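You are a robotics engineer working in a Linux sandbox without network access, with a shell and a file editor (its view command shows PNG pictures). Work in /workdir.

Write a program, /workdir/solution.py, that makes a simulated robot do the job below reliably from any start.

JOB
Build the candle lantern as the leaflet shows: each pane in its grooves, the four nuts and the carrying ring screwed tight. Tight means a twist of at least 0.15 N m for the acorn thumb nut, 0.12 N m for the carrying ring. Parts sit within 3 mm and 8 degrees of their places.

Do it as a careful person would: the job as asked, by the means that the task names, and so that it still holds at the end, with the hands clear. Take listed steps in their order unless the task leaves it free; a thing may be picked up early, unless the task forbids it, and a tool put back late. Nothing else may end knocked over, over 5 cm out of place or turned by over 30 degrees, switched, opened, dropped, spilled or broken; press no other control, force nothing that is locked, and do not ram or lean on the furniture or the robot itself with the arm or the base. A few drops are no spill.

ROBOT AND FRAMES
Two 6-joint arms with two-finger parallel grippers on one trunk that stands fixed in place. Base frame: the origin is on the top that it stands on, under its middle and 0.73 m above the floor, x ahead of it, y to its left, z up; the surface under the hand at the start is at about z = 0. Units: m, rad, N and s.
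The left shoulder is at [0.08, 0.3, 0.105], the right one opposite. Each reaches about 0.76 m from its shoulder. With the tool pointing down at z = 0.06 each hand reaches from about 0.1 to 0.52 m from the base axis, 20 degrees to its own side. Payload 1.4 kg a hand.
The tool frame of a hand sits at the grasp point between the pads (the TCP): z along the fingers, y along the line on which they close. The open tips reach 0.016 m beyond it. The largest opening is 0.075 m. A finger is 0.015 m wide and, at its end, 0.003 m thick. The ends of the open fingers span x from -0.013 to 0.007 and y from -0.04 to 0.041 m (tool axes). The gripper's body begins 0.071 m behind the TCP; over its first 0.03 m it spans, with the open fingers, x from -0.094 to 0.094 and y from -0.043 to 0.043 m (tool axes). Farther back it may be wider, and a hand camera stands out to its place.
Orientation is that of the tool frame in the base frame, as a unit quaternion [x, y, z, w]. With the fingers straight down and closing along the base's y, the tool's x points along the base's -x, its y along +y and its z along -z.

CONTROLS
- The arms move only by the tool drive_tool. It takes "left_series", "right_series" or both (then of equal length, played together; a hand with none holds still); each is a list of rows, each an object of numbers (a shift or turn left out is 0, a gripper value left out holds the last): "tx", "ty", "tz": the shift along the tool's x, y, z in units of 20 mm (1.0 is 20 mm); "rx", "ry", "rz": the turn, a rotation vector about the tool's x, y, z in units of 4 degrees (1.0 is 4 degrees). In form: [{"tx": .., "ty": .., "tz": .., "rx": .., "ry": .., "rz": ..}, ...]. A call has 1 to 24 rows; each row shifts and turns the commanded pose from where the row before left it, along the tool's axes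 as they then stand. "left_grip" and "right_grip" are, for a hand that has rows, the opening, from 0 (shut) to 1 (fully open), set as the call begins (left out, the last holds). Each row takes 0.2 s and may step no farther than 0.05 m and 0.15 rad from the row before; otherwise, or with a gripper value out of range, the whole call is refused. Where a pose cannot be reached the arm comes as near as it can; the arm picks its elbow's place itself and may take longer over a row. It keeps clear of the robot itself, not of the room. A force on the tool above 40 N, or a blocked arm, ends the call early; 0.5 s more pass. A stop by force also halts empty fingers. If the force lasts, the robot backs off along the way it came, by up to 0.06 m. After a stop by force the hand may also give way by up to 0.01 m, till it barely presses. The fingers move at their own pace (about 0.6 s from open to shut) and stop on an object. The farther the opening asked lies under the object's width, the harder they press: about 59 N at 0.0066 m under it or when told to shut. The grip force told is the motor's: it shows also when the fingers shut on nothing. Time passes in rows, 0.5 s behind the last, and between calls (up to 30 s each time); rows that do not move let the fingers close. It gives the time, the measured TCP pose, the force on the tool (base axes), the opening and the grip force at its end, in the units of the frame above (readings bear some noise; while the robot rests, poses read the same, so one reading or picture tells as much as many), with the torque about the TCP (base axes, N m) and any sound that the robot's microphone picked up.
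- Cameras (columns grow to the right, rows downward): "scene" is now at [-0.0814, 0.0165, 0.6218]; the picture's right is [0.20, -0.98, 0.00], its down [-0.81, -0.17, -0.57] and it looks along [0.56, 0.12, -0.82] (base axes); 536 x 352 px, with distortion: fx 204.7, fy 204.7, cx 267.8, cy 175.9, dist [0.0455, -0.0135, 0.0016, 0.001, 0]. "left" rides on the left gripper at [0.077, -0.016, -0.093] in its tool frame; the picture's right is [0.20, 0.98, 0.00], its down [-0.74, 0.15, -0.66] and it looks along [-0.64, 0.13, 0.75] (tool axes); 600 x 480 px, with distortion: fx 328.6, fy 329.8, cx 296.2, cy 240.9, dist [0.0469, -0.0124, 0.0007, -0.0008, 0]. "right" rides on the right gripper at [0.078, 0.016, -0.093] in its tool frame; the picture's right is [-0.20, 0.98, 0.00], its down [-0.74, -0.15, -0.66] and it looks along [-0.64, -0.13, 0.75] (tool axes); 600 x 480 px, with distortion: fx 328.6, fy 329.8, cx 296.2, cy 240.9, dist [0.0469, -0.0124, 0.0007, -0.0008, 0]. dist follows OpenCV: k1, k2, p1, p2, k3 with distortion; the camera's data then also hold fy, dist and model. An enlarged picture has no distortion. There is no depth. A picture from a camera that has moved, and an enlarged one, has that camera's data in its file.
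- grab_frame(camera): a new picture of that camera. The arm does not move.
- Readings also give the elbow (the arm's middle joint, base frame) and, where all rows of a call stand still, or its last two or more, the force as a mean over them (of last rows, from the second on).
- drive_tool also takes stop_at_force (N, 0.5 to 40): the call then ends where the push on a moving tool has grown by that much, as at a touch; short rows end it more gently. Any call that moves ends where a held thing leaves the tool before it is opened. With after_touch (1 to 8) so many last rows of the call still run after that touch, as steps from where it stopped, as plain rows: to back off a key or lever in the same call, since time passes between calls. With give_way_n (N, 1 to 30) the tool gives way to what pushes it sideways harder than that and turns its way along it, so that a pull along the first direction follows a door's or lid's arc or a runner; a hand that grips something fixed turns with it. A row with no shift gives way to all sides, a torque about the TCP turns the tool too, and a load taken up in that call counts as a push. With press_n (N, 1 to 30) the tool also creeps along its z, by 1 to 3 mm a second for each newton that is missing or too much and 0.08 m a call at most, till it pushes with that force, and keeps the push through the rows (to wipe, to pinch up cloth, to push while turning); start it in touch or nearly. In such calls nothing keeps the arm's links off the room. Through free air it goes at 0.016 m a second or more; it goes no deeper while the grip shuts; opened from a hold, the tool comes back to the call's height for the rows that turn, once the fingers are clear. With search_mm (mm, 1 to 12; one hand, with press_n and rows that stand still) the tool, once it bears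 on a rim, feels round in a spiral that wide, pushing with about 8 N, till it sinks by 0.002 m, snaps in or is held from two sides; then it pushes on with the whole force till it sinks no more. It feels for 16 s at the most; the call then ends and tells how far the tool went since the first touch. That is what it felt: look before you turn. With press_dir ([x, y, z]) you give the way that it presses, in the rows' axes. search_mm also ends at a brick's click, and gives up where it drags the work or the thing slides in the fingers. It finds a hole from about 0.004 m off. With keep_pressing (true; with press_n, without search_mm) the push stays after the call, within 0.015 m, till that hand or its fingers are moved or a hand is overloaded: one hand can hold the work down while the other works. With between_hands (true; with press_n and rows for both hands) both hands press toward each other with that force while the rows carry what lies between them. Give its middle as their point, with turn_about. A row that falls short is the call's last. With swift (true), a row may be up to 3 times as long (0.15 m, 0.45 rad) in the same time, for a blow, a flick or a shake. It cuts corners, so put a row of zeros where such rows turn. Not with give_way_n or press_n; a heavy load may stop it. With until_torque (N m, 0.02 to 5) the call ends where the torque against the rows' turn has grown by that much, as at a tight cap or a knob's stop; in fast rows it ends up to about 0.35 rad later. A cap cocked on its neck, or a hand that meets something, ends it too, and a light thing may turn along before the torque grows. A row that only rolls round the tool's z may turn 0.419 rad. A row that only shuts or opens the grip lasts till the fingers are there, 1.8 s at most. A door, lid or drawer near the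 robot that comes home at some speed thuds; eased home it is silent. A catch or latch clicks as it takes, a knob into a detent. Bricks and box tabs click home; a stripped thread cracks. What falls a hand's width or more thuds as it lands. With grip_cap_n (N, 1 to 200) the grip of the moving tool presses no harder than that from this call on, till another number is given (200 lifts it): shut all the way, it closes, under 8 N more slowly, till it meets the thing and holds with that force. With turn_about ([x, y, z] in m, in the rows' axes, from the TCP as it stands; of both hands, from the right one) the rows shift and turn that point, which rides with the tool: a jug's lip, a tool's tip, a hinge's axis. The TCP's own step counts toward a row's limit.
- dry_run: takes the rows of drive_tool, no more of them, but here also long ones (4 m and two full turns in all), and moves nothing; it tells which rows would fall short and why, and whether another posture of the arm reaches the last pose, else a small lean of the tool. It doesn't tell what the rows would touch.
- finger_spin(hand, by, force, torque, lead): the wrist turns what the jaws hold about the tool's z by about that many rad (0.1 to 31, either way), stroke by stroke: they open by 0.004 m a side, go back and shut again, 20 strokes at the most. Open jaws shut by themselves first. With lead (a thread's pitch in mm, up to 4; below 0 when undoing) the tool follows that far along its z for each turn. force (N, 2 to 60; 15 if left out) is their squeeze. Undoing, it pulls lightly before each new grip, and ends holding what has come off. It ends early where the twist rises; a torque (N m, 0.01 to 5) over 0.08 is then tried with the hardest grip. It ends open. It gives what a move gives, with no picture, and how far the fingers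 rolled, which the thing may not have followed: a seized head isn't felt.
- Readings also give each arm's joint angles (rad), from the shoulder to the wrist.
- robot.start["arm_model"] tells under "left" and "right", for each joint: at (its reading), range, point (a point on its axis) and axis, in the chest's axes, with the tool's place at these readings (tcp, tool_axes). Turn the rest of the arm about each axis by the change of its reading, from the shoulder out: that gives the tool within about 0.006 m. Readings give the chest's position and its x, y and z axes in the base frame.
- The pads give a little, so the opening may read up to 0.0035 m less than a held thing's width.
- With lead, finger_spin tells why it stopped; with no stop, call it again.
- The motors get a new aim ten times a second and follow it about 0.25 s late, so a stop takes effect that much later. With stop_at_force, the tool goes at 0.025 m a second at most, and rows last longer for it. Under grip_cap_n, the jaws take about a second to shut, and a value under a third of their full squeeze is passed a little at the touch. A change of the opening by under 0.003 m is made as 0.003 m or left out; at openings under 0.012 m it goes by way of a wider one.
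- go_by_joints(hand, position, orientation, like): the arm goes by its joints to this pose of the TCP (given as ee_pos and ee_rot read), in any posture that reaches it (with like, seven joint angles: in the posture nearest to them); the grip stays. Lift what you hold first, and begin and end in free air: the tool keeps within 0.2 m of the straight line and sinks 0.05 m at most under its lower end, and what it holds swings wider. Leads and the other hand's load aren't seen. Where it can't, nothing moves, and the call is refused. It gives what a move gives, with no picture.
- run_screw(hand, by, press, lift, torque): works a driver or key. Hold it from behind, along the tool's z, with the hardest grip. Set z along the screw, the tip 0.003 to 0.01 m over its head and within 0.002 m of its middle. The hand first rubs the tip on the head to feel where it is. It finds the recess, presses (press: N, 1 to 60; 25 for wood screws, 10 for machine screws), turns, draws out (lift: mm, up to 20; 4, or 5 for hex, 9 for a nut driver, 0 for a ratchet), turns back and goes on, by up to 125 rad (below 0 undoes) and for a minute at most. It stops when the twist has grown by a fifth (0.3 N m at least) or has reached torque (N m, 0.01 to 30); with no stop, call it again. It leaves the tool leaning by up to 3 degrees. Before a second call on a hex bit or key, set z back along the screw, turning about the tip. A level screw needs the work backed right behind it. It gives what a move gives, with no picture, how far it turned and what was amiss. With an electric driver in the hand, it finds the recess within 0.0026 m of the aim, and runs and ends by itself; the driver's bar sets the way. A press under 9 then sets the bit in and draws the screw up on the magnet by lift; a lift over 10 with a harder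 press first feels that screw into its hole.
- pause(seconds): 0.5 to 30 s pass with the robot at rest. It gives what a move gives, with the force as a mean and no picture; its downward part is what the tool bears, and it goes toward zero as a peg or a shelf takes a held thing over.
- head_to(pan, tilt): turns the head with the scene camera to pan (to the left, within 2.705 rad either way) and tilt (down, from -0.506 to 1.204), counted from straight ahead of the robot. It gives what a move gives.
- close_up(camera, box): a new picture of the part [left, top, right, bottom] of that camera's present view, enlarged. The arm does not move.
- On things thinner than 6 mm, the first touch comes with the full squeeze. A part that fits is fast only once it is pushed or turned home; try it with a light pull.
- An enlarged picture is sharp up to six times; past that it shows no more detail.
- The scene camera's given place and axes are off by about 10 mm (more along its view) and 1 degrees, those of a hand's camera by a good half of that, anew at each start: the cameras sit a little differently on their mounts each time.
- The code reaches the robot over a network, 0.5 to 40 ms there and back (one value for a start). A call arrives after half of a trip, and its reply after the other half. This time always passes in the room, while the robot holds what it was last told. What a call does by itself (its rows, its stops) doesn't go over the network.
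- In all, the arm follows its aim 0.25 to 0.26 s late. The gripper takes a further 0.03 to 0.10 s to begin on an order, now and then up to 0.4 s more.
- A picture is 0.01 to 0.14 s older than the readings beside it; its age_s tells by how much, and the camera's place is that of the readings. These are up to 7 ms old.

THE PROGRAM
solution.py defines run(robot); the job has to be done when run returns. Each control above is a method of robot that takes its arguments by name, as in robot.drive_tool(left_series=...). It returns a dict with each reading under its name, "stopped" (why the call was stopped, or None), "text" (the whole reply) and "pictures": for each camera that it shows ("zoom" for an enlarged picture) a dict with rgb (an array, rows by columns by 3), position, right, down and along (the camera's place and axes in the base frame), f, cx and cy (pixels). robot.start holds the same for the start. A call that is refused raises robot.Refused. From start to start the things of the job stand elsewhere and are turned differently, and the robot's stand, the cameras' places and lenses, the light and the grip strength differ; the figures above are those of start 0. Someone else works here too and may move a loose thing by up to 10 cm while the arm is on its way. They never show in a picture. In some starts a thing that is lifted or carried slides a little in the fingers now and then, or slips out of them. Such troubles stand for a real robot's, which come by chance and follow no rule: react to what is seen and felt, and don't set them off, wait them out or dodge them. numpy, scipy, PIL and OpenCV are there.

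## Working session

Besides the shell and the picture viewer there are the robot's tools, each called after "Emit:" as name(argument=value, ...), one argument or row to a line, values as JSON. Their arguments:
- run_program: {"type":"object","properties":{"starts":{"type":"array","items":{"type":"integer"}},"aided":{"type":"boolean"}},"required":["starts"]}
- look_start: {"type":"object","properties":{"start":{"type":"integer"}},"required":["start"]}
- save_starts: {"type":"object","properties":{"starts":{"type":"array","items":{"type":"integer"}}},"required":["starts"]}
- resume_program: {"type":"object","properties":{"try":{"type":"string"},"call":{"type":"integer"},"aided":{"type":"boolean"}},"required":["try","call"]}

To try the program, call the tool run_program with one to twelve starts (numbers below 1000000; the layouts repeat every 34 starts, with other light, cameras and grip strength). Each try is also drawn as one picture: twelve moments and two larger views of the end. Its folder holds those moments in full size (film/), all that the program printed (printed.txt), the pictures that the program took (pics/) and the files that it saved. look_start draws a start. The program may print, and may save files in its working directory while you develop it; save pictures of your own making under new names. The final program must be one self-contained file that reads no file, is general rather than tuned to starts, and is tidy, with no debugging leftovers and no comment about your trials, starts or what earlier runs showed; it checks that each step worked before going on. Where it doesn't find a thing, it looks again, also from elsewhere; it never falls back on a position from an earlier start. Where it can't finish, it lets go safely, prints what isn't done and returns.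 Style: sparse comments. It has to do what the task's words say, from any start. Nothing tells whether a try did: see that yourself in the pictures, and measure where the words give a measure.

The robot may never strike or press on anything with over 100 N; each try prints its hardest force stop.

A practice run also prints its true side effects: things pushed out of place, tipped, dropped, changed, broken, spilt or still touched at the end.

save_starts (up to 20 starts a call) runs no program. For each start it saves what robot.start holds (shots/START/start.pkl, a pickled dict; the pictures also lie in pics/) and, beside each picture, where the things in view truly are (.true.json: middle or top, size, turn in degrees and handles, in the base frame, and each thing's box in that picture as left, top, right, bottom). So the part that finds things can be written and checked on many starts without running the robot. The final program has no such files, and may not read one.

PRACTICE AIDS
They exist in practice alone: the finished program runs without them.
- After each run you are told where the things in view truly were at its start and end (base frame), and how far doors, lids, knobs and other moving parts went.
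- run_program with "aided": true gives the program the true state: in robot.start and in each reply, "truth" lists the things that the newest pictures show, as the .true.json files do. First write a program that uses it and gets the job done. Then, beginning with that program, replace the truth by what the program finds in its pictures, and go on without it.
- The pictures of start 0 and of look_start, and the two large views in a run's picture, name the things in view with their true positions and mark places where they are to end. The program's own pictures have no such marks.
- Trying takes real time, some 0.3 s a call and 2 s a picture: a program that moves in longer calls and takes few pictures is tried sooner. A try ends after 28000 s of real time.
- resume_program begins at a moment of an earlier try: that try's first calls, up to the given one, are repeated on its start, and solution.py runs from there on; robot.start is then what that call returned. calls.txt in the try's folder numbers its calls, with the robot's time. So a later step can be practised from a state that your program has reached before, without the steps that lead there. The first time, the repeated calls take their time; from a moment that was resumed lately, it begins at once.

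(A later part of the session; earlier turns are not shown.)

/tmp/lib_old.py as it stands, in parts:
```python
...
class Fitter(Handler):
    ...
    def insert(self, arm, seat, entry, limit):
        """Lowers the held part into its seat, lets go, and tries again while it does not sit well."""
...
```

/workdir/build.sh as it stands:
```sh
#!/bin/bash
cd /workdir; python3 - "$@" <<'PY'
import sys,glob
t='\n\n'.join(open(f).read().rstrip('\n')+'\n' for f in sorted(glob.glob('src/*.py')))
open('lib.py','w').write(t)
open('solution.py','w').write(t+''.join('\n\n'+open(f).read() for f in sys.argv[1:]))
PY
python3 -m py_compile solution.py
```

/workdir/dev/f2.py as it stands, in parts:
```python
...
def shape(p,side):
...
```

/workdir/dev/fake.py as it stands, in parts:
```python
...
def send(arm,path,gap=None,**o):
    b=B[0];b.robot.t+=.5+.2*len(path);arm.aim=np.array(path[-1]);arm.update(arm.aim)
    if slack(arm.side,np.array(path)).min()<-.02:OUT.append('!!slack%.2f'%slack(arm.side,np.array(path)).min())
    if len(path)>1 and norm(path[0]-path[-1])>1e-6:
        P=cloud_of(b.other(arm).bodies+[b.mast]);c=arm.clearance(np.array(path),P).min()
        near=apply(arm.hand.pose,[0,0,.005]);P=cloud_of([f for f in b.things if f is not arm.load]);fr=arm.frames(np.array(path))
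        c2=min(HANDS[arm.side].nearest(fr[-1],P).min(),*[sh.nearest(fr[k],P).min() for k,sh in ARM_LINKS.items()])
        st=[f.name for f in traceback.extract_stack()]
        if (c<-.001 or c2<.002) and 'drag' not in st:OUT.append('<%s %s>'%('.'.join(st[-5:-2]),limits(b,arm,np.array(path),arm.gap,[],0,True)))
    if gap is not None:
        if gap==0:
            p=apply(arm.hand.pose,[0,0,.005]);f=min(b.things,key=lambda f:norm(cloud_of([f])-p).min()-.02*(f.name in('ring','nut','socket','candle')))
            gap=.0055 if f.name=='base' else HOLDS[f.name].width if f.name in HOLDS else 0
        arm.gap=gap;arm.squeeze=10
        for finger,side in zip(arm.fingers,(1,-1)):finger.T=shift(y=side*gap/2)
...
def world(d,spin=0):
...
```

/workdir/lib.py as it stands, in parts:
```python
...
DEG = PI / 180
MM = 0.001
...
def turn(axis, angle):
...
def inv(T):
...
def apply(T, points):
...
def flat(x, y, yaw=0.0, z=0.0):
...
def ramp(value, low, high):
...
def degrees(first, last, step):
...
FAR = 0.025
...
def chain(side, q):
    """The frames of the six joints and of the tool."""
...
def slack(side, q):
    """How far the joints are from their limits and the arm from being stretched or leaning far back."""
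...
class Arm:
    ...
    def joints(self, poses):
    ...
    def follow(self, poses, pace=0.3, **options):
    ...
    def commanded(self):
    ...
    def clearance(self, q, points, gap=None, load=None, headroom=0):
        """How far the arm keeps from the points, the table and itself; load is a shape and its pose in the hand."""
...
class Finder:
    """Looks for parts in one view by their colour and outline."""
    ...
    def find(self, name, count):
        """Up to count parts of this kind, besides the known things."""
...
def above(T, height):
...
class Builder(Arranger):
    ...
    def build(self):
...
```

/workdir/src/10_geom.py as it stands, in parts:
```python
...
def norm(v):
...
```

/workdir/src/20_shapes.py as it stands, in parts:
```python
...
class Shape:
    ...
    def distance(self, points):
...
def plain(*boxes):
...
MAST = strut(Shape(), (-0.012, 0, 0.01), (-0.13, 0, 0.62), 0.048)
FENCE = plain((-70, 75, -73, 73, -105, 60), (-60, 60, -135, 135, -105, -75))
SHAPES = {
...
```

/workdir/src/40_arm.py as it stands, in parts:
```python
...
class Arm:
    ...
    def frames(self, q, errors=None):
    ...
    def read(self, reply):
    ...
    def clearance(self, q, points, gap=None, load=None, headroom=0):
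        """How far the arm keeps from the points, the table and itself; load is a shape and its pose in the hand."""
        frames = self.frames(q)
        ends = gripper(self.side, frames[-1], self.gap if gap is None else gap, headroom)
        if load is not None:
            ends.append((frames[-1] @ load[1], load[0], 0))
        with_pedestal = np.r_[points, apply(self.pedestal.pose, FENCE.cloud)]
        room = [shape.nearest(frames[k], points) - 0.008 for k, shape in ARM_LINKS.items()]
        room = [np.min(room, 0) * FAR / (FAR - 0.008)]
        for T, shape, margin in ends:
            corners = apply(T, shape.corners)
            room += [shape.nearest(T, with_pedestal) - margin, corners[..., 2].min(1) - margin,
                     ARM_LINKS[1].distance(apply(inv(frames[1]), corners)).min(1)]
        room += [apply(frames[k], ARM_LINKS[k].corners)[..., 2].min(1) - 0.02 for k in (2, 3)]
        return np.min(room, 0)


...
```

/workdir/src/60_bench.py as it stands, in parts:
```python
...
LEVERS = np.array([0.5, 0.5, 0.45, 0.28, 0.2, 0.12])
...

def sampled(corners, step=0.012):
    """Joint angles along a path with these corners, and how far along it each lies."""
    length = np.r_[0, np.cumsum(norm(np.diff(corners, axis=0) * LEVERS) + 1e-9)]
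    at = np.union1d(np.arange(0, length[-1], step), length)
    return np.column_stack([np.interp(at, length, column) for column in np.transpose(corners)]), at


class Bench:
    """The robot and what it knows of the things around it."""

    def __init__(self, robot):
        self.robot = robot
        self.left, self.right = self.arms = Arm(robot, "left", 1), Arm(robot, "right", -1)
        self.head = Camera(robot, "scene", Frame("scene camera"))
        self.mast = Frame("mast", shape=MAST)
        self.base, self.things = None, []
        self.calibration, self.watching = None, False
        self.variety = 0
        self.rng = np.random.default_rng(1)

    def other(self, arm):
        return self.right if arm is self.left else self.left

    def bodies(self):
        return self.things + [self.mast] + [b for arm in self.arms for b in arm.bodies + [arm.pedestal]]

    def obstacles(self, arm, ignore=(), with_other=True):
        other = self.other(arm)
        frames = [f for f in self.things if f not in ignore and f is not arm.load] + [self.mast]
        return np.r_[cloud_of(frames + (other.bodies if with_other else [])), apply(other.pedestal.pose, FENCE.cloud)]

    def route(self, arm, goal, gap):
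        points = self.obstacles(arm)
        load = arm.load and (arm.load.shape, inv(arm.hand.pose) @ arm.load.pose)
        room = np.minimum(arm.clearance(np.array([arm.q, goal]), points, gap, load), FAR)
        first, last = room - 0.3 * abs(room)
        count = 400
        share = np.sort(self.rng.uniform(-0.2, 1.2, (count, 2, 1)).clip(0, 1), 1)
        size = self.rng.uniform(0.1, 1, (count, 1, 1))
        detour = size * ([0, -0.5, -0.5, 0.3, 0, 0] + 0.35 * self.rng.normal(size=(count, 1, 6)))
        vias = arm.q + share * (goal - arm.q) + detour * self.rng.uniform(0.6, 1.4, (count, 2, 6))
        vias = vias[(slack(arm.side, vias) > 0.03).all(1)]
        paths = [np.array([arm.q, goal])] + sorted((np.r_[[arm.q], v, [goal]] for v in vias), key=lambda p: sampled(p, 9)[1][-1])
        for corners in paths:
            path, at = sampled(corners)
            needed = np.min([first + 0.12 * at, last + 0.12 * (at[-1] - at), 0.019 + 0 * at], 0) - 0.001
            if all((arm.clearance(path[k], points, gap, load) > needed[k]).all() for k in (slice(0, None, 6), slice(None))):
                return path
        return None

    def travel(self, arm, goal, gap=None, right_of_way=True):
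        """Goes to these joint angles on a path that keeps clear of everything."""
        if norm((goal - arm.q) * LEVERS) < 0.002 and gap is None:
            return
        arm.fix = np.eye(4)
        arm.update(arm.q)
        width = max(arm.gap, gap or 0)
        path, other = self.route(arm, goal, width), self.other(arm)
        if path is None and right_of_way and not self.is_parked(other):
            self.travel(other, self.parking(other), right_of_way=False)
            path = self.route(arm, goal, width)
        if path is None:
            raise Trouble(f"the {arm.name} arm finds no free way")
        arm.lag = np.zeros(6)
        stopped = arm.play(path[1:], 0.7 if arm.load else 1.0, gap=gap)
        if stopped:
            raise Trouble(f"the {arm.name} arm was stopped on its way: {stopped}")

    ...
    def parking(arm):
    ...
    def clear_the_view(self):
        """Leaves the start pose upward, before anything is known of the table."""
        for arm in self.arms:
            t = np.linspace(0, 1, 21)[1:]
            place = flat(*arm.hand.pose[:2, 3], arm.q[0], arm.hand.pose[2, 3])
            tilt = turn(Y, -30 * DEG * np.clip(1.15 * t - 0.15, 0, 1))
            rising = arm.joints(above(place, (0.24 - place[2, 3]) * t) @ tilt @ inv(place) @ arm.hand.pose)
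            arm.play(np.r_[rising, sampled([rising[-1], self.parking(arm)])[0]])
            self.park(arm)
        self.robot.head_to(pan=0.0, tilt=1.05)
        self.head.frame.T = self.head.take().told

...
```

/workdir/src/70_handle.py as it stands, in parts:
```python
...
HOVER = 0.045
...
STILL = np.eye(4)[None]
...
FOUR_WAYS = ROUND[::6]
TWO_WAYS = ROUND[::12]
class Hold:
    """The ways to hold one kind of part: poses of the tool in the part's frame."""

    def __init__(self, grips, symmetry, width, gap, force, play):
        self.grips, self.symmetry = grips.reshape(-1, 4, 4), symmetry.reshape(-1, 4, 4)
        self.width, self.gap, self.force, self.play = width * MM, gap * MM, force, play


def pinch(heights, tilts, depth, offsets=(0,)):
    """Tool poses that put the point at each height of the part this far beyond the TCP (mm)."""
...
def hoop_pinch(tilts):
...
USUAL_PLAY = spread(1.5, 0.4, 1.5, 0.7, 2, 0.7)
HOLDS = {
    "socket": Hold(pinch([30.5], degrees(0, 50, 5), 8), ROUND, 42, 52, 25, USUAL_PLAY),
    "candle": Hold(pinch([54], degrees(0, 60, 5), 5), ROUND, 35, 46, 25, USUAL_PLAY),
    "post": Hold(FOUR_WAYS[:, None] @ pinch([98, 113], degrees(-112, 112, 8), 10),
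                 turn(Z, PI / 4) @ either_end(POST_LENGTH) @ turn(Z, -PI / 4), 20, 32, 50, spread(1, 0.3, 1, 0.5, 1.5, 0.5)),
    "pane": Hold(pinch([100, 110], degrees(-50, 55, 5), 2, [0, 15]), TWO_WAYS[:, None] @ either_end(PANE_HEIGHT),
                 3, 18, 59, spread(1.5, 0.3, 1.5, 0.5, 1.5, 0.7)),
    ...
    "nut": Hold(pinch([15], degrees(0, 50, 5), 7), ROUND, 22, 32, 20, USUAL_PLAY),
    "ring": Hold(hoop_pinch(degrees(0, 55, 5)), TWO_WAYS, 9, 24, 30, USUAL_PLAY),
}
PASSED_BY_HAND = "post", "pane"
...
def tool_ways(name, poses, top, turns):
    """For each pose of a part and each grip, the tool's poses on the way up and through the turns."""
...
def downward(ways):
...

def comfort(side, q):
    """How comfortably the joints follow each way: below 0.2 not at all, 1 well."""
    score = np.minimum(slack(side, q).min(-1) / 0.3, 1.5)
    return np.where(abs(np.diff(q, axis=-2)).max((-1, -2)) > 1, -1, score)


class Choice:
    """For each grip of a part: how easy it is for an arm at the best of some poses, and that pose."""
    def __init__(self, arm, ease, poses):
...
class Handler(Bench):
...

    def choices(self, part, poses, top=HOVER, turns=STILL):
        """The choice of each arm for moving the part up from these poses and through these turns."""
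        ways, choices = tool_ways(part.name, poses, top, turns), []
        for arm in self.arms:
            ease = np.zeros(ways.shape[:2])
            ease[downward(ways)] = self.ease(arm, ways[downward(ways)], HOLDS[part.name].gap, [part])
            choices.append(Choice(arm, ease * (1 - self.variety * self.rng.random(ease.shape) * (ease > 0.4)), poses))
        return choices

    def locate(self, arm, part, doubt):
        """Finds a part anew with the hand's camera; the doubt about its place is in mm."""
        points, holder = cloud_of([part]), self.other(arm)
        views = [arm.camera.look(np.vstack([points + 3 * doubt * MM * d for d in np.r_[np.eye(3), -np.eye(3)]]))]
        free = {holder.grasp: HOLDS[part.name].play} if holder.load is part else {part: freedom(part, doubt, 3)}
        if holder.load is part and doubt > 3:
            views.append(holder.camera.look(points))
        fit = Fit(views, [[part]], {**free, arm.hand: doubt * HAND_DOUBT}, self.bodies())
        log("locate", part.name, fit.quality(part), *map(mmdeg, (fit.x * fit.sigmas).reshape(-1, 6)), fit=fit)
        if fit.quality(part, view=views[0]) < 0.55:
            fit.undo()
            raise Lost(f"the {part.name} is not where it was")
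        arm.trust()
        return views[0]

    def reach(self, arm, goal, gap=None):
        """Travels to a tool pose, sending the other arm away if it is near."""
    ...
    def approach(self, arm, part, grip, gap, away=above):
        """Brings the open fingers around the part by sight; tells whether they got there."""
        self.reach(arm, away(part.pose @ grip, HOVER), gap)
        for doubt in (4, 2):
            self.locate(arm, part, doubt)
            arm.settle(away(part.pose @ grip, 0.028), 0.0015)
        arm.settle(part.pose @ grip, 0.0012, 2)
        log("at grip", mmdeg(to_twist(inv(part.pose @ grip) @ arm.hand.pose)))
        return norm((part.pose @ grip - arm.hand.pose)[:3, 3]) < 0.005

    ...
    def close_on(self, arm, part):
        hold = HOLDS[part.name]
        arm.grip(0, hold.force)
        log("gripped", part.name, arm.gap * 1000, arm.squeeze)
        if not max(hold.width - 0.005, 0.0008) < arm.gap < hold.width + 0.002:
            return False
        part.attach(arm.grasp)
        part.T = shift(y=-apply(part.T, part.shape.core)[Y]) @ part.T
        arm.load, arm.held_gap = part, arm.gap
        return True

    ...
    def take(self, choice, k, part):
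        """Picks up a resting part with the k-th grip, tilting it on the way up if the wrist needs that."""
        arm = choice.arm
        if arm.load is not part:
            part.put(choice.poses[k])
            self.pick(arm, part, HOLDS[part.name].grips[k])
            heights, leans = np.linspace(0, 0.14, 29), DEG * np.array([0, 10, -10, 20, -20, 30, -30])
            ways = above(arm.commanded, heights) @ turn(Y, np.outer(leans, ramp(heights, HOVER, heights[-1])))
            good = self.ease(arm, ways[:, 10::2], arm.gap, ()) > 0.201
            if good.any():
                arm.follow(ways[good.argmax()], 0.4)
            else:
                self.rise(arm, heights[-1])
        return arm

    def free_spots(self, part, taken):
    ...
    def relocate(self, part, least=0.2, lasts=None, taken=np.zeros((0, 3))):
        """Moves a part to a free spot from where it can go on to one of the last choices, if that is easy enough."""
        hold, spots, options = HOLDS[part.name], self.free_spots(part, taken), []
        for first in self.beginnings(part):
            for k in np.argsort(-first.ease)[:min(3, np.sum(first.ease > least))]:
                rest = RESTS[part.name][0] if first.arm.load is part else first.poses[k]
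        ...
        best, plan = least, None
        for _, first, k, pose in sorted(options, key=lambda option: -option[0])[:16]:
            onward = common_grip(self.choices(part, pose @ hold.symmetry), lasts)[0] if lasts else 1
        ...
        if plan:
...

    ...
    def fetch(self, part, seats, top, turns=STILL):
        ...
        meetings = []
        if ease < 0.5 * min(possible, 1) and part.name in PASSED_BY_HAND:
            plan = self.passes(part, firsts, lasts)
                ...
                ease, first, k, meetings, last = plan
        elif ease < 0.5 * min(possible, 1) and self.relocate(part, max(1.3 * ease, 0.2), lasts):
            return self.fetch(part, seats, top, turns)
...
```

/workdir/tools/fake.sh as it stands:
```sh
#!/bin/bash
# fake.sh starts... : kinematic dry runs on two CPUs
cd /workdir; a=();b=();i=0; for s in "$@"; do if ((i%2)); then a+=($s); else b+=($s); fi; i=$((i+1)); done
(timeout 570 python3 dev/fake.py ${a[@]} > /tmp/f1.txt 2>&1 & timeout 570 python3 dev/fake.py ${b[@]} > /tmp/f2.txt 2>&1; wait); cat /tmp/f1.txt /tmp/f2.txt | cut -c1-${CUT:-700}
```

```bash
cd /workdir && python3 - <<'E'
import re
def sub(f,a,b):
    s=open(f).read();assert a in s,(f,a);open(f,'w').write(s.replace(a,b))
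sub('src/20_shapes.py','FENCE = plain((-70, 75, -73, 73, -105, 60), (-60, 60, -135, 135, -105, -75))','FENCE = plain((-53, 58, -58, 58, -105, 42), (-58, 58, -132, 132, -105, -78))')
sub('src/40_arm.py','ARM_LINKS[1].distance(apply(inv(frames[1]), corners)).min(1)]','ARM_LINKS[1].distance(apply(inv(frames[1]), corners)).min(1) * 1.2 - 0.005]')
sub('src/70_handle.py','''    def __init__(self, grips, symmetry, width, gap, force, play):
        self.grips, self.symmetry = grips.reshape(-1, 4, 4), symmetry.reshape(-1, 4, 4)
        self.width, self.gap, self.force, self.play = width * MM, gap * MM, force, play
''','''    def __init__(self, grips, symmetry, width, gap, force, play):
        self.grips, self.symmetry = grips.reshape(-1, 4, 4), symmetry.reshape(-1, 4, 4)
        self.width, self.gap, self.force, self.play = np.multiply(width, MM), gap * MM, force, play
''')
sub('src/70_handle.py','Hold(hoop_pinch(degrees(0, 55, 5)), TWO_WAYS, 9, 24, 30, USUAL_PLAY)','Hold(FOUR_WAYS[:2, None] @ hoop_pinch(degrees(0, 55, 5)), TWO_WAYS, (9, 42), 56, 40, USUAL_PLAY)')
sub('src/70_handle.py','pinch([100, 110], degrees(-50, 55, 5), 2, [0, 15])','pinch([84, 100, 110], degrees(-50, 55, 5), 2, [0, 15])')
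sub('src/70_handle.py','if not max(hold.width - 0.005, 0.0008) < arm.gap < hold.width + 0.002:','if arm.gap < 0.0008 or np.all(abs(arm.gap + 0.0015 - hold.width) > 0.0035):')
sub('src/70_handle.py','''            heights, leans = np.linspace(0, 0.14, 29), DEG * np.array([0, 10, -10, 20, -20, 30, -30])
            ways = above(arm.commanded, heights) @ turn(Y, np.outer(leans, ramp(heights, HOVER, heights[-1])))
''','''            heights = np.linspace(0, 0.14, 29)
            leans = [turn(axis, lean * DEG * ramp(heights, HOVER, heights[-1])) for lean in (0, 10, -10, 20, -20, 30, -30) for axis in (Y, X)]
            ways = above(arm.commanded, heights) @ leans
''')
sub('dev/fake.py','HOLDS[f.name].width if','float(np.min(HOLDS[f.name].width)) if')
E
./build.sh; W=1 CUT=520 tools/fake.sh 2 4 9 13 16 5
```

```text
5 site0.65 soR0.8 caR1.1 poL0.1>1.0 poL0.0>0.6 poL0.0>0.7 poL0.0>0.7 paR1.1 paR1.1 paL0.0>0.9 paL0.0>0.9 roL1.1 nuR1.1 s140 nuL1.1 s134 nuR1.1 s144 nuR1.0 s135 riR0.2 (mv ring 1.1) riL1.1 s110 sim 1210s cpu 19s
NO ROUTE paR0.3>0.9 right [ 0.89 -0.34  2.14 -0.23  0.2  -1.23] [-2.2  0.3  1.2  0.9  0.   0. ]  /  [-0.4  -0.55 -0.74 -0.22 -0.68  0.23]
NO ROUTE paR0.3>0.9 left [-0.2   0.07  1.42  0.58  0.8  -1.25] [ 0.2 -0.1  1.3  1.3  0.   0. ]  /  [ 0.59  0.12 -0.8   0.36  0.36  0.29]
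NO ROUTE !!the left arm finds no free way left [-0.2   0.07  1.42  0.58  0.8  -1.25] [ 0.2 -0.1  1.3  1.3  0.   0. ]  /  [ 0.59  0.12 -0.8   0.36  0.36  0.29]
NO ROUTE !!the left arm finds no free way right [ 0.89 -0.34  2.14 -0.23  0.2  -1.23] [-2.2  0.3  1.2  0.9  0.   0. ]  /  [-0.4  -0.55 -0.74 -0.22 -0.68  0.23]
NO ROUTE !!the right arm finds no free way left [-0.2   0.07  1.42  0.58  0.8  -1.25] [ 0.2 -0.1  1.3  1.3  0.   0. ]  /  [ 0.59  0.12 -0.8   0.36  0.36  0.29]
NO ROUTE !!the right arm finds no free way right [ 0.89 -0.34  2.14 -0.23  0.2  -1.23] [-2.2  0.3  1.2  0.9  0.   0. ]  /  [-0.4  -0.55 -0.74 -0.22 -0.68  0.23]
13 site0.00 (drag 12,7) (mv ring 0.4) site0.64 soR0.6 caR1.1 (mv ring 0.4) poL0.0>0.9 poL0.0>0.8 poL0.0>0.7 poL0.0>0.5 paR1.1 paR0.9 paR0.3>0.9 !!the left arm finds no free way !!the right arm finds no free way sim 489s cpu 23s
NO ROUTE paR0.8 right [ 1.27 -0.04  1.71  0.97  0.94  0.46] [-0.38 -0.15  1.94  1.3   0.6   1.56]  /  [-0.17 -0.54 -0.82  0.27 -0.44  0.14]
NO ROUTE paL0.0>0.6 right [0.94 0.01 1.74 0.87 0.49 0.68] [-0.71 -0.38  2.06  1.38  0.25  1.22]  /  [-0.11 -0.24 -0.97  0.19 -0.41  0.14]
NO ROUTE paL0.0>0.6 right [0.94 0.01 1.74 0.87 0.49 0.68] [-0.71 -0.38  2.06  1.38  0.25  1.22]  /  [-0.11 -0.24 -0.97  0.19 -0.41  0.14]
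NO ROUTE paL0.0>0.4 right [ 0.13 -0.34  2.28 -0.42 -1.05 -1.24] [-2.2  0.3  1.2  0.9  0.   0. ]  /  [-0.4  -0.55 -0.74 -0.22 -0.68  0.23]
NO ROUTE paL0.0>0.6 right [ 1.79 -0.73  2.16  1.42  1.08  1.84] [-0.71 -0.38  2.06  1.38  0.25  1.22]  /  [-0.11 -0.24 -0.97  0.19 -0.41  0.14]
NO ROUTE paL0.0>0.5 right [ 0.36  0.32  1.99 -0.93 -1.19 -0.53] [-2.2  0.3  1.2  0.9  0.   0. ]  /  [-0.4  -0.55 -0.74 -0.22 -0.68  0.23]
NO ROUTE paL0.0>0.5 left [-0.05  0.35  1.65  0.46  0.97 -1.53] [ 0.2 -0.1  1.3  1.3  0.   0. ]  /  [ 0.59  0.12 -0.8   0.36  0.36  0.29]
4 site0.32 (drag 28,18) site0.94 soR0.8 caR1.1 poL0.0>1.0 poL0.0>0.9 poL0.0>0.7 poL0.0>0.9 paR0.8 paR0.4 paL0.0>0.6 !!the right arm finds no free way paL0.0>0.4 paL0.0>0.6 !!the right arm finds no free way paL0.0>0.5 sim 597s cpu 23s
NO ROUTE soL0.8 left [2.2 0.3 1.2 0.9 0.  0. ] [-1.69 -0.6   2.43  1.02  0.44  0.95]  /  [-0.45 -0.21 -0.87  0.    0.14  0.08]
NO ROUTE soL0.7 left [2.2 0.3 1.2 0.9 0.  0. ] [-2.18 -0.59  2.42  1.03 -0.45 -0.98]  /  [ 0.21 -0.45 -0.87 -0.    0.14  0.08]
NO ROUTE nuR0.6 right [1.31 0.05 1.41 1.42 0.01 0.02] [ 2.06 -0.64  2.56  0.85  0.61  0.97]  /  [ 0.36  0.53 -0.77  0.03 -0.12  0.07]
16 site0.00 (drag 30,9) (mv nut 0.2) (mv ring 0.4) site0.96 soL0.8 !!the left arm finds no free way soL0.7 !!the left arm finds no free way soL0.5 caL0.9 (mv nut 1.0) (mv ring 0.4) poL0.7 poL0.0>0.7 poL0.0>0.6 poL0.3>0.5 paL0.9 paR1.0 paL0.8 paR0.8 roL1.1 nuL1.1 s145 nuR1.0 s114 nuR0.6 sim 816s cpu 29s
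NO ROUTE paL0.0>0.5 right [ 0.18 -0.24  1.92 -0.16 -1.12 -1.02] [-2.2  0.3  1.2  0.9  0.   0. ]  /  [-0.4  -0.55 -0.74 -0.22 -0.68  0.23]
no arm can bring the pane to its place part [ 0.29 -0.31] -92 base [0.3  0.04] -83 seat [ 0.31 -0.02]
    left 0
    right 0
    left 16 | e0.28 c0.27 t54 h6 h-base+5 | e0.27 c0.29 t54 h6 h-base+4 f-base+6 h-post+6 f-post+3 | e-0.43 c0.32 t49 h6 f-base+6 f-post-1 f-pane-6
    right 26 | e0.86 c1.22 t50 h6  | e0.85 c1.13 t50 h6  | e0.37 c0.33 t40 h6 
2 site0.85 soL0.7 caL1.1 poL0.0>1.0 poL0.0>0.8 poL0.3>0.6 poL0.0>0.5 paR0.5 paL0.0>0.5 paL0.0>0.3 paL0.0 sim 546s cpu 12s
NO ROUTE nuR1.1 left [2.2 0.3 1.2 0.9 0.  0. ] [-1.58  0.34  1.05  1.45 -0.81 -1.58]  /  [ 0.72 -0.21 -0.66  0.14 -0.11  0.25]
9 site0.76 soR0.5 caR1.1 poL0.0>0.7 poR0.3>0.8 poL0.0>0.7 poR0.3>0.7 paR1.1 paR0.9 paR0.8 paR0.4 roL1.1 nuR1.1 s140 nuR1.1 s130 nuL0.9 s140 nuR1.1 s140 riR0.9 s115 sim 1141s cpu 19s
```

```bash
cd /workdir && python3 - <<'E'
s=open('src/60_bench.py').read()
a=s.index('    def route(self');b=s.index('    def travel(self')
s=s[:a]+'''    def route(self, arm, goal, gap):
        """A joint path that gains room and height as it leaves its ends."""
        points = self.obstacles(arm)
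        load = arm.load and (arm.load.shape, inv(arm.hand.pose) @ arm.load.pose)
        ends = np.array([arm.q, goal])
        room, heights = np.minimum(arm.clearance(ends, points, gap, load), FAR), chain(arm.side, ends)[-1][:, 2, 3]

        def free(q):
            away = cdist(q * LEVERS, ends * LEVERS)
            good = slack(arm.side, q) > min(0.03, slack(arm.side, ends).min() - 0.001)
            good &= chain(arm.side, q)[-1][:, 2, 3] > np.minimum((heights + 0.2 * away).min(1), 0.12) - 0.01
            needed = np.minimum((room - 0.3 * abs(room) + 0.12 * away).min(1), 0.019) - 0.001
            if good.any():
                good[good] = arm.clearance(q[good], points, gap, load) > needed[good]
            return good

        corners = connect(ends, free, self.rng)
        return None if corners is None else sampled(shortened(corners, free))

'''+s[b:]
a=s.index('def sampled(');b=s.index('class Bench:')
s=s[:a]+'''def sampled(corners, step=0.012):
    """Joint angles along a path with these corners."""
    length = np.r_[0, np.cumsum(norm(np.diff(corners, axis=0) * LEVERS) + 1e-9)]
    at = np.union1d(np.arange(0, length[-1], step), length)
    return np.column_stack([np.interp(at, length, column) for column in np.transpose(corners)])


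def free_share(starts, targets, free):
    """The share of each straight joint path that is free, from its start on."""
    counts = (norm((targets - starts) * LEVERS) / 0.012).astype(int) + 1
    reached = counts.copy()
    for stride in (5, 1):
        path = np.repeat(np.arange(len(counts)), reached // stride)
        step = np.concatenate([np.arange(stride - 1, count, stride) for count in reached])
        if len(path):
            blocked = ~free(starts[path] + (targets - starts)[path] * ((step + 1) / counts[path])[:, None])
            np.minimum.at(reached, path[blocked], step[blocked])
    return reached / counts


def connect(ends, free, rng):
    """The corners of a free joint path, found by growing a tree of paths from either end."""
    trees = [[[end]] for end in ends]
    for _ in range(40):
        tips = [np.array([path[-1] for path in tree]) for tree in trees]
        apart = cdist(tips[0][-25:] * LEVERS, tips[1] * LEVERS)
        near = np.argsort(apart.min(1))[:10]
        for i, j, share in zip(near, apart[near].argmin(1), free_share(tips[0][-25:][near], tips[1][apart[near].argmin(1)], free)):
            if share == 1:
                corners = np.array(trees[0][-25:][i] + trees[1][j][::-1])
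                return corners if np.all(corners[0] == ends[0]) else corners[::-1]
        targets = rng.choice(np.r_[tips[1], ends], 30) + rng.uniform(0.05, 0.8, (30, 1)) * rng.normal((0, -0.4, -0.4, 0, 0, 0), 1, (30, 6))
        for k, target, share in zip(near := cdist(targets * LEVERS, tips[1] * LEVERS).argmin(1), targets, free_share(tips[1][near], targets, free)):
            if share > 0:
                trees[1].append(trees[1][k] + [tips[1][k] + 0.85 * share * (target - tips[1][k])])
        trees.reverse()
    return None


def shortened(corners, free):
    """The shortest free path over points of this one."""
    if len(corners) == 2:
        return corners
    points = sampled(corners, norm(np.diff(corners, axis=0) * LEVERS).sum() / 9)
    i, j = np.triu_indices(len(points), 2)
    lengths = np.triu(cdist(points * LEVERS, points * LEVERS) + 0.03, 1)
    lengths[i, j] *= free_share(points[i], points[j], free) == 1
    before, path = dijkstra(lengths, indices=0, return_predecessors=True)[1], [len(points) - 1]
    while path[0]:
        path.insert(0, before[path[0]])
    return points[path]


'''+s[b:]
s=s.replace('sampled([rising[-1], self.parking(arm)])[0]','sampled([rising[-1], self.parking(arm)])')
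open('src/60_bench.py','w').write(s)
E
head -22 src/10_geom.py; grep -n "sampled(" src/*.py
```

```text
"""Builds the candle lantern: socket, candle, posts, panes, roof, nuts, ring.

Every part has a shape model whose outline is fitted to the pictures. The arms
are calibrated against the lantern base, and each part is lined up by sight
before it is lowered into its place.
"""
import functools
import itertools
import os

os.environ.setdefault("OMP_NUM_THREADS", "1")
os.environ.setdefault("OPENBLAS_NUM_THREADS", "1")

import cv2
import numpy as np
from scipy.spatial import ConvexHull
from scipy.spatial.distance import cdist
from scipy.spatial.transform import Rotation

cv2.setNumThreads(1)
PI = np.pi
DEG = PI / 180
src/60_bench.py:17:def sampled(corners, step=0.012):
src/60_bench.py:60:    points = sampled(corners, norm(np.diff(corners, axis=0) * LEVERS).sum() / 9)
src/60_bench.py:111:        return None if corners is None else sampled(shortened(corners, free))
src/60_bench.py:149:            arm.play(np.r_[rising, sampled([rising[-1], self.parking(arm)])])
```

```bash
cd /workdir && sed -i 's/^from scipy.spatial import ConvexHull/from scipy.sparse.csgraph import dijkstra\nfrom scipy.spatial import ConvexHull/' src/10_geom.py && python3 - <<'E'
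s=open('src/60_bench.py').read()
a=s.index('def connect(');b=s.index('def shortened(')
s=s[:a]+'''def connect(ends, free, rng):
    """The corners of a free joint path, found by growing a tree of paths from either end."""
    trees = [[[end]] for end in ends]
    for _ in range(40):
        fresh, tree = trees[0][-25:], trees[1]
        goals, tips = (np.array([path[-1] for path in paths]) for paths in (fresh, tree))
        apart = cdist(goals * LEVERS, tips * LEVERS)
        some = np.argsort(apart.min(1))[:10]
        nearest = apart[some].argmin(1)
        for i, j, share in zip(some, nearest, free_share(goals[some], tips[nearest], free)):
            if share == 1:
                corners = np.array(fresh[i] + tree[j][::-1])
                return corners if np.all(corners[0] == ends[0]) else corners[::-1]
        upward = rng.uniform(0.05, 0.8, (30, 1)) * rng.normal((0, -0.4, -0.4, 0, 0, 0), 1, (30, 6))
        targets = rng.choice(np.r_[tips, ends], 30) + upward
        nearest = cdist(targets * LEVERS, tips * LEVERS).argmin(1)
        for j, target, share in zip(nearest, targets, free_share(tips[nearest], targets, free)):
            if share > 0:
                tree.append(tree[j] + [tips[j] + 0.85 * share * (target - tips[j])])
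        trees.reverse()
    return None


'''+s[b:]
open('src/60_bench.py','w').write(s)
E
./build.sh; W=1 CUT=520 tools/fake.sh 2 4 9 13 16 5
```

```text
5 site0.65 soR0.8 caR1.1 poL0.0>0.7 poL0.0>1.0 poL0.0>0.7 poL0.0>0.6 paR1.1 paR1.1 paL0.0>1.0 paL0.0>0.9 roL1.1 nuR1.1 s140 nuR1.1 s144 nuL1.1 s134 nuR1.0 s135 riR0.2 (mv ring 1.1) riL1.1 s109 sim 1209s cpu 23s
NO ROUTE paR0.3>0.9 right [ 0.9  -0.16  2.43 -1.07  0.22 -1.39] [-2.2  0.3  1.2  0.9  0.   0. ]  /  [-0.4  -0.55 -0.74 -0.22 -0.68  0.23]
NO ROUTE paR0.3>0.9 left [-0.24  0.02  1.38  0.57  0.7  -0.98] [ 0.2 -0.1  1.3  1.3  0.   0. ]  /  [ 0.59  0.12 -0.8   0.36  0.36  0.29]
13 site0.00 (drag 12,7) (mv ring 0.4) site0.64 soR0.6 caR1.1 (mv ring 0.4) poL0.0>0.7 poR0.9 poL0.0>0.5 poL0.0>0.6 paR1.1 paR0.9 paR0.3>0.9 !!the left arm finds no free way paL0.7 paL0.0>0.6 roR1.1 nuR1.1 s140 nuR1.1 s135 nuR1.1 s135 nuR0.5 s140 riL0.0 (mv ring 1.0) riL1.0 s109 sim 1235s cpu 31s
4 site0.32 (drag 28,18) site0.94 soR0.8 caR1.1 poL0.0>0.9 poL0.0>0.9 poL0.0>0.7 poL0.0>0.5 paR0.8 paR0.4 paL0.0>0.6 paL0.0>0.4 roL1.1 nuR1.1 s140 nuL1.1 s130 nuR1.1 s140 nuR0.9 s140 riR1.0 s114 sim 1247s cpu 27s
no arm can bring the ring to its place part [ 0.19 -0.28] 14 base [ 0.2  -0.04] 24 seat [ 0.2  -0.04]
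    left 4 | e0.17 c0.98 t39 h-75 f-fence+2 | e-0.57 c1.50 t49 h-75 L3-nut-8 h-fence+3 f-fence+1
    right 17 | e0.33 c0.80 t0 h114  | e0.33 c0.79 t4 h-75  | e0.10 c0.76 t9 h-75 f-fence+5 f-self+5
    left 28 | e1.52 c1.50 t54 h-51  | e1.52 c1.50 t54 h-36  | e1.08 c1.03 t40 h-36 
    right 30 | e1.29 c1.25 t50 h83  | e1.25 c1.22 t50 h98  | e0.73 c0.67 t40 h98 
16 site0.00 (drag 30,9) (mv nut 0.2) (mv ring 0.4) site0.96 soL0.8 caL0.9 (mv nut 1.0) (mv ring 0.4) poL0.0>0.7 poL0.0>0.5 poL0.0>0.6 poL0.3>0.7 paL0.9 paR1.0 paL0.8 paR0.5 roL1.1 nuL1.1 s145 nuR1.0 s114 nuR1.0 s130 nuR0.6 s145 riL0.2 sim 1041s cpu 30s
no arm can bring the pane to its place part [ 0.29 -0.31] -92 base [0.3  0.04] -83 seat [ 0.31 -0.02]
    left 0
    right 0
    left 16 | e0.28 c0.27 t54 h6 h-base+5 | e0.27 c0.29 t54 h6 h-base+4 f-base+6 h-post+6 f-post+3 | e-0.43 c0.32 t49 h6 f-base+6 f-post-1 f-pane-6
    right 26 | e0.86 c1.22 t50 h6  | e0.85 c1.13 t50 h6  | e0.37 c0.33 t40 h6 
2 site0.85 soL0.7 caL1.1 poL0.0>1.0 poL0.0>0.8 poL0.3>0.5 <settle.glide.follow h-fence+4 h-self+3> poL0.0>0.5 paR0.5 paL0.0>0.5 paL0.0>0.3 paL0.0 sim 568s cpu 12s
9 site0.76 soR0.5 caR1.1 poR0.8 poL0.0>0.7 poL0.0>0.6 poR0.3>0.8 paR1.1 paR0.9 paR0.8 paR0.4 roL1.1 nuR1.1 s140 nuR1.1 s140 nuR1.1 s130 nuL0.9 s140 riR0.9 s115 sim 1137s cpu 20s
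```

```bash
cd /workdir && cat > tools/sub.py <<'E'
def sub(f,a,b):
    f='/workdir/'+f;s=open(f).read();assert s.count(a)==1,(f,s.count(a),a);open(f,'w').write(s.replace(a,b))
def between(f,a,b,new):
    f='/workdir/'+f;s=open(f).read();i=s.index(a);j=s.index(b,i) if b else len(s);open(f,'w').write(s[:i]+new+s[j:])
E
python3 - <<'E'
import sys;sys.path.insert(0,'tools')
from sub import *
H='src/70_handle.py'
sub(H,'pinch([84, 100, 110]','pinch([100, 110]')
sub(H,'''def comfort(side, q):''','''def eased(arm, poses, below=0, share=1):
    """The tool poses, pitched outward about a point this far below them where the wrist is near its limit."""
    q = arm.joints(poses)
    pivot = flat(poses[..., 0, 3], poses[..., 1, 3], q[..., 0], poses[..., 2, 3] - below)
    return pivot @ turn(Y, -share * np.clip(1.1 * (q[..., 3] - 1.35), 0, 0.5)) @ inv(pivot) @ poses


def comfort(side, q):''')
between(H,'    def choices(self','    def locate(','''    def choices(self, part, poses, top=None, turns=STILL):
        """The choice of each arm for lifting the part from these poses, or for keeping it upright up to the top."""
        choices = []
        for arm in self.arms:
            ways = tool_ways(part.name, poses, top or HOVER, turns)
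            if not top:
                ways[:, :, -1] = eased(arm, ways[:, :, -1])
            ease = np.zeros(ways.shape[:2])
            ease[downward(ways)] = self.ease(arm, ways[downward(ways)], HOLDS[part.name].gap, [part])
            choices.append(Choice(arm, ease * (1 - self.variety * self.rng.random(ease.shape) * (ease > 0.4)), poses))
        return choices

''')
sub(H,'self.reach(arm, away(part.pose @ grip, HOVER), gap)','''hover = away(part.pose @ grip, HOVER)
        self.reach(arm, eased(arm, hover) if away is above else hover, gap)''')
between(H,'            heights = np.linspace(0, 0.14, 29)','        return arm\n','''            heights = np.linspace(0, 0.14, 29)
            way = eased(arm, above(arm.commanded, heights), arm.commanded[2, 3], ramp(heights, 0.026, HOVER))
            good = (self.ease(arm, way[:, None], arm.gap, ()) > 0.2) | (heights < 0.031)
            arm.follow(way[np.cumprod(good, dtype=bool)], 0.4)
''')
sub(H,'if ease < 0.5 * min(possible, 1) and part.name in PASSED_BY_HAND:','awkward = ease < np.clip(0.5 * possible, 0.2, 0.5)\n        if awkward and part.name in PASSED_BY_HAND:')
sub(H,'elif ease < 0.5 * min(possible, 1) and self.relocate','elif awkward and self.relocate')
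sub(H,'key=lambda option: -option[0])[:16]:','key=lambda option: -option[0]):')
E
./build.sh; W=1 CUT=520 tools/fake.sh 2 4 9 13 16 5 0 3 7 10 11 14 17 18
```

```text
14 site0.00 (drag 43,-21) (mv roof 1.0) ^^
    return umr_maximum(a, axis, None, out, keepdims, initial, where)
ValueError: zero-size array to reduction operation maximum which has no identity
 sim 10s cpu 2s
3 site0.48 (drag 39,0) site0.82 soR0.8 ^^
    return umr_maximum(a, axis, None, out, keepdims, initial, where)
ValueError: zero-size array to reduction operation maximum which has no identity
 sim 37s cpu 3s
5 site0.65 soR0.8 ^^
    return umr_maximum(a, axis, None, out, keepdims, initial, where)
ValueError: zero-size array to reduction operation maximum which has no identity
 sim 11s cpu 0s
10 site0.77 soL0.8 ^^
    return umr_maximum(a, axis, None, out, keepdims, initial, where)
ValueError: zero-size array to reduction operation maximum which has no identity
 sim 10s cpu 0s
13 site0.00 (drag 12,7) (mv ring 0.4) site0.64 soR0.6 ^^
    return umr_maximum(a, axis, None, out, keepdims, initial, where)
ValueError: zero-size array to reduction operation maximum which has no identity
 sim 33s cpu 2s
18 site0.82 soL0.8 ^^
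    return umr_maximum(a, axis, None, out, keepdims, initial, where)
ValueError: zero-size array to reduction operation maximum which has no identity
 sim 10s cpu 0s
4 site0.32 (drag 28,18) site0.94 soR0.8 ^^
    return umr_maximum(a, axis, None, out, keepdims, initial, where)
ValueError: zero-size array to reduction operation maximum which has no identity
 sim 39s cpu 3s
11 site0.00 (drag 78,8) (mv ring 1.0) ^^
    return umr_maximum(a, axis, None, out, keepdims, initial, where)
ValueError: zero-size array to reduction operation maximum which has no identity
 sim 13s cpu 1s
0 site0.00 (drag 43,-30) (mv nut 1.0) ^^
    return umr_maximum(a, axis, None, out, keepdims, initial, where)
ValueError: zero-size array to reduction operation maximum which has no identity
 sim 11s cpu 3s
16 site0.00 (drag 30,9) (mv nut 0.2) (mv ring 0.4) site0.96 soL0.8 ^^
    return umr_maximum(a, axis, None, out, keepdims, initial, where)
ValueError: zero-size array to reduction operation maximum which has no identity
 sim 39s cpu 5s
17 site0.00 (drag 76,41) site0.74 soL0.3 (mv socket 0.8) ^^
    return umr_maximum(a, axis, None, out, keepdims, initial, where)
ValueError: zero-size array to reduction operation maximum which has no identity
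 sim 38s cpu 2s
2 site0.85 soL0.7 ^^
    return umr_maximum(a, axis, None, out, keepdims, initial, where)
ValueError: zero-size array to reduction operation maximum which has no identity
 sim 9s cpu 0s
7 site0.00 (drag 91,-28) (mv post 1.0) ^^
    return umr_maximum(a, axis, None, out, keepdims, initial, where)
ValueError: zero-size array to reduction operation maximum which has no identity
 sim 10s cpu 1s
9 site0.76 soR0.5 ^^
    return umr_maximum(a, axis, None, out, keepdims, initial, where)
ValueError: zero-size array to reduction operation maximum which has no identity
 sim 12s cpu 0s
```

```bash
cd /workdir && sed -i 's/abs(np.diff(q, axis=-2)).max((-1, -2)) > 1/abs(np.diff(q, axis=-2)).max((-1, -2), initial=0) > 1/' src/70_handle.py && sed -i 's/TB.,300/TB'"'"',160/' dev/fake.py && ./build.sh && W=1 CUT=520 tools/fake.sh 2 16 | tee /tmp/o.txt; grep -q Error /tmp/o.txt || W=1 CUT=520 tools/fake.sh 4 9 13 5 0 3 7 10 11 14 17 18
```

```text
16 site0.00 (drag 30,9) (mv nut 0.2) (mv ring 0.4) site0.96 soL0.8 caL0.9 (mv nut 1.0) (mv ring 0.4) poL0.0>0.7 poL0.0>0.5 poL0.0>0.6 poL0.3>0.7 paL0.9 paR1.0 paL0.8 paR0.8 roL1.1 nuR1.1 s144 nuL1.1 s115 nuL0.9 s144 nuR0.6 s130 riL0.2 (mv ring 1.1) riL1.1 s109 sim 1235s cpu 34s
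2 site0.85 soL0.7 caL1.1 poL0.0>1.0 poL0.0>0.8 poL0.3>0.5 <settle.glide.follow h-fence+4 h-self+3> <fetch.take.follow h-fence+4 h-self+3> poL0.0>0.5 paL0.0>0.6 paR0.5 paL0.0>0.5 paL0.0>0.3 roL1.1 nuL1.1 s144 nuR1.1 s144 nuL1.0 s135 nuR0.9 s125 riR1.1 s110 sim 1293s cpu 28s
14 site0.00 (drag 43,-21) (mv roof 1.0) (mv nut 1.0) site0.71 soL0.8 caR1.0 poL0.0>1.0 poL0.0>1.0 poL0.3>0.7 poL0.0>0.7 paR1.1 paR1.0 paL0.0>1.0 paL0.0>0.7 roR1.1 nuR1.1 s140 nuR1.1 s115 nuL1.0 s144 nuL0.3 s130 riR1.1 s109 sim 1282s cpu 33s
3 site0.48 (drag 39,0) site0.82 soR0.8 caL1.1 poL0.0>0.8 poL0.0>0.7 poR0.3>0.7 poL0.0>0.9 paR0.8 paR0.8 paR0.4 paL0.0>0.8 roL1.1 nuR1.1 s140 nuR1.1 s135 nuR1.1 s130 nuR0.8 s140 riR1.1 s109 sim 1179s cpu 22s
5 site0.65 soR0.8 caR1.1 poL0.0>0.7 poL0.0>1.0 poL0.0>0.7 poL0.0>0.6 paR1.1 paR1.1 paL0.0>0.8 paL0.0>0.9 roL1.1 nuL1.1 s134 nuR1.1 s140 nuR1.1 s144 nuR1.0 s135 riR0.2 (mv ring 1.1) riL1.1 s109 sim 1203s cpu 21s
10 site0.77 soL0.8 caR1.1 poL0.8 poL0.5>0.9 poL0.0>1.0 poL0.0>0.7 paR1.1 paR1.1 paR0.2>0.9 paR0.2>0.6 roL1.1 nuR1.1 s145 nuR1.1 s140 nuR0.5 s144 nuR0.4 s135 riR1.1 s115 sim 1218s cpu 25s
18 site0.82 soL0.8 caL1.1 poL0.1>0.9 poL0.0>0.9 poL0.0>0.4 poL0.0>0.4 paR0.8 paR0.7 paL0.0>0.8 paL0.0>0.8 roL1.1 nuR1.1 s140 nuR1.1 s134 nuL1.1 s140 nuL0.9 s140 riL0.6 s109 sim 1268s cpu 24s
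9 site0.76 soR0.5 caR1.1 poL0.0>0.7 poL0.5 poL0.0>0.8 poR0.3>0.7 paR1.1 paR0.9 paR0.8 paR0.4 roL1.1 nuR1.1 s140 nuR1.1 s130 nuR1.1 s140 nuL0.9 s140 riR0.9 s115 sim 1142s cpu 26s
11 site0.00 (drag 78,8) (mv ring 1.0) site0.98 soR0.8 caR1.1 poL0.0>0.9 poL0.0>0.9 poL0.0>0.6 poL0.0>0.6 paR1.1 paR0.7 paL0.0>0.9 paL0.0>0.6 roL1.1 nuR1.1 s140 nuR1.1 s140 nuL1.1 s129 nuR1.1 s140 riR1.1 s114 sim 1239s cpu 20s
0 site0.00 (drag 43,-30) (mv nut 1.0) (mv nut 1.0) (mv ring 1.0) site0.83 soL0.8 caL1.1 poL0.8 poL0.0>0.9 poL0.0>0.4 poL0.3>0.3 paL1.1 paL1.1 paR0.8 paR1.0 roL1.1 nuR1.1 s135 nuL1.1 s144 nuL1.1 s140 nuL1.0 s140 riL1.1 s110 sim 1219s cpu 25s
13 site0.00 (drag 12,7) (mv ring 0.4) site0.64 soR0.6 caR1.1 (mv ring 0.4) poL0.2>0.9 poR0.7 poL0.0>0.6 poL0.0>0.5 paR1.1 paR0.9 paR0.3>0.8 paL0.0>0.6 roR1.1 nuR1.1 s140 nuR1.1 s135 nuR1.1 s135 nuR0.5 s140 riL0.0 (mv ring 1.1) riR1.1 s109 sim 1217s cpu 22s
17 site0.00 (drag 76,41) site0.74 soL0.3 (mv socket 0.8) soR0.8 caR1.1 poL0.0>0.9 poL0.0>1.0 poR0.3>0.6 poL0.0>0.7 paR1.1 paR0.9 paL0.0>0.8 paL0.0>0.7 roL1.1 nuR1.1 s135 nuR1.1 s140 nuR1.0 s140 nuL1.1 s144 riL1.1 s115 sim 1218s cpu 23s
4 site0.32 (drag 28,18) site0.94 soR0.8 caR1.1 poL0.0>0.9 poL0.0>0.9 poL0.0>0.7 poL0.0>0.5 paR0.7 paR0.3 paR0.4 paL0.0>0.5 roL1.1 nuL1.1 s140 nuR1.1 s140 nuL1.1 s130 nuR1.0 s140 riR1.0 s114 sim 1243s cpu 25s
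7 site0.00 (drag 91,-28) (mv post 1.0) (mv nut 1.0) site0.77 soL0.7 caL1.1 poL0.0>0.7 poL0.0>0.9 poL0.0>0.7 poL0.3>0.8 paR1.1 paR1.1 paL0.0>1.0 paL0.0>0.9 roL1.1 nuL1.1 s140 nuR1.1 s140 nuR1.0 s140 nuR1.0 s140 riR1.1 s110 sim 1304s cpu 29s
```

```bash
cd /workdir && df -h . | tail -1; du -sh runs/033* runs/032* | head; free -m | head -2; cat /sys/fs/cgroup/memory.max 2>/dev/null; cat > /tmp/m.py <<'E'
import sys,resource;sys.path.insert(0,'/workdir/dev');sys.argv=['x']
from fake import *
r=lambda s:print(s,resource.getrusage(0).ru_maxrss//1024)
r('import')
d=[d for d in PANOS if d.endswith('start0')][0];b=world(d);r('world')
v,th,D=load(d);F=Finder(v,[]);F.find('base',1);F.find('nut',4);F.find('post',4);r('find')
b.build();r('build')
E
python3 /tmp/m.py; tail -3 runs/033_start10/log.txt | cut -c1-150
```

```text
/dev/vda        252G  3.3G   78G   4% /
171M	runs/033_start1
429M	runs/033_start10
123M	runs/032_start1
116M	runs/032_start8
               total        used        free      shared  buff/cache   available
Mem:            3984         358        3506          13         344        3626
import 88
world 171
find 201
build 241
[603 c676 1364s cpu54] miss [ 0.68  0.43  0.79 -0.11 -0.21  0.07] [-2.9  1.5 -3.6]
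[604 c681 1371s cpu55] sits roof 0.862 [ 0.47 -0.69 -0.38 -0.04  0.01 -0.16]
[605 c681 1371s cpu55] done roof
```

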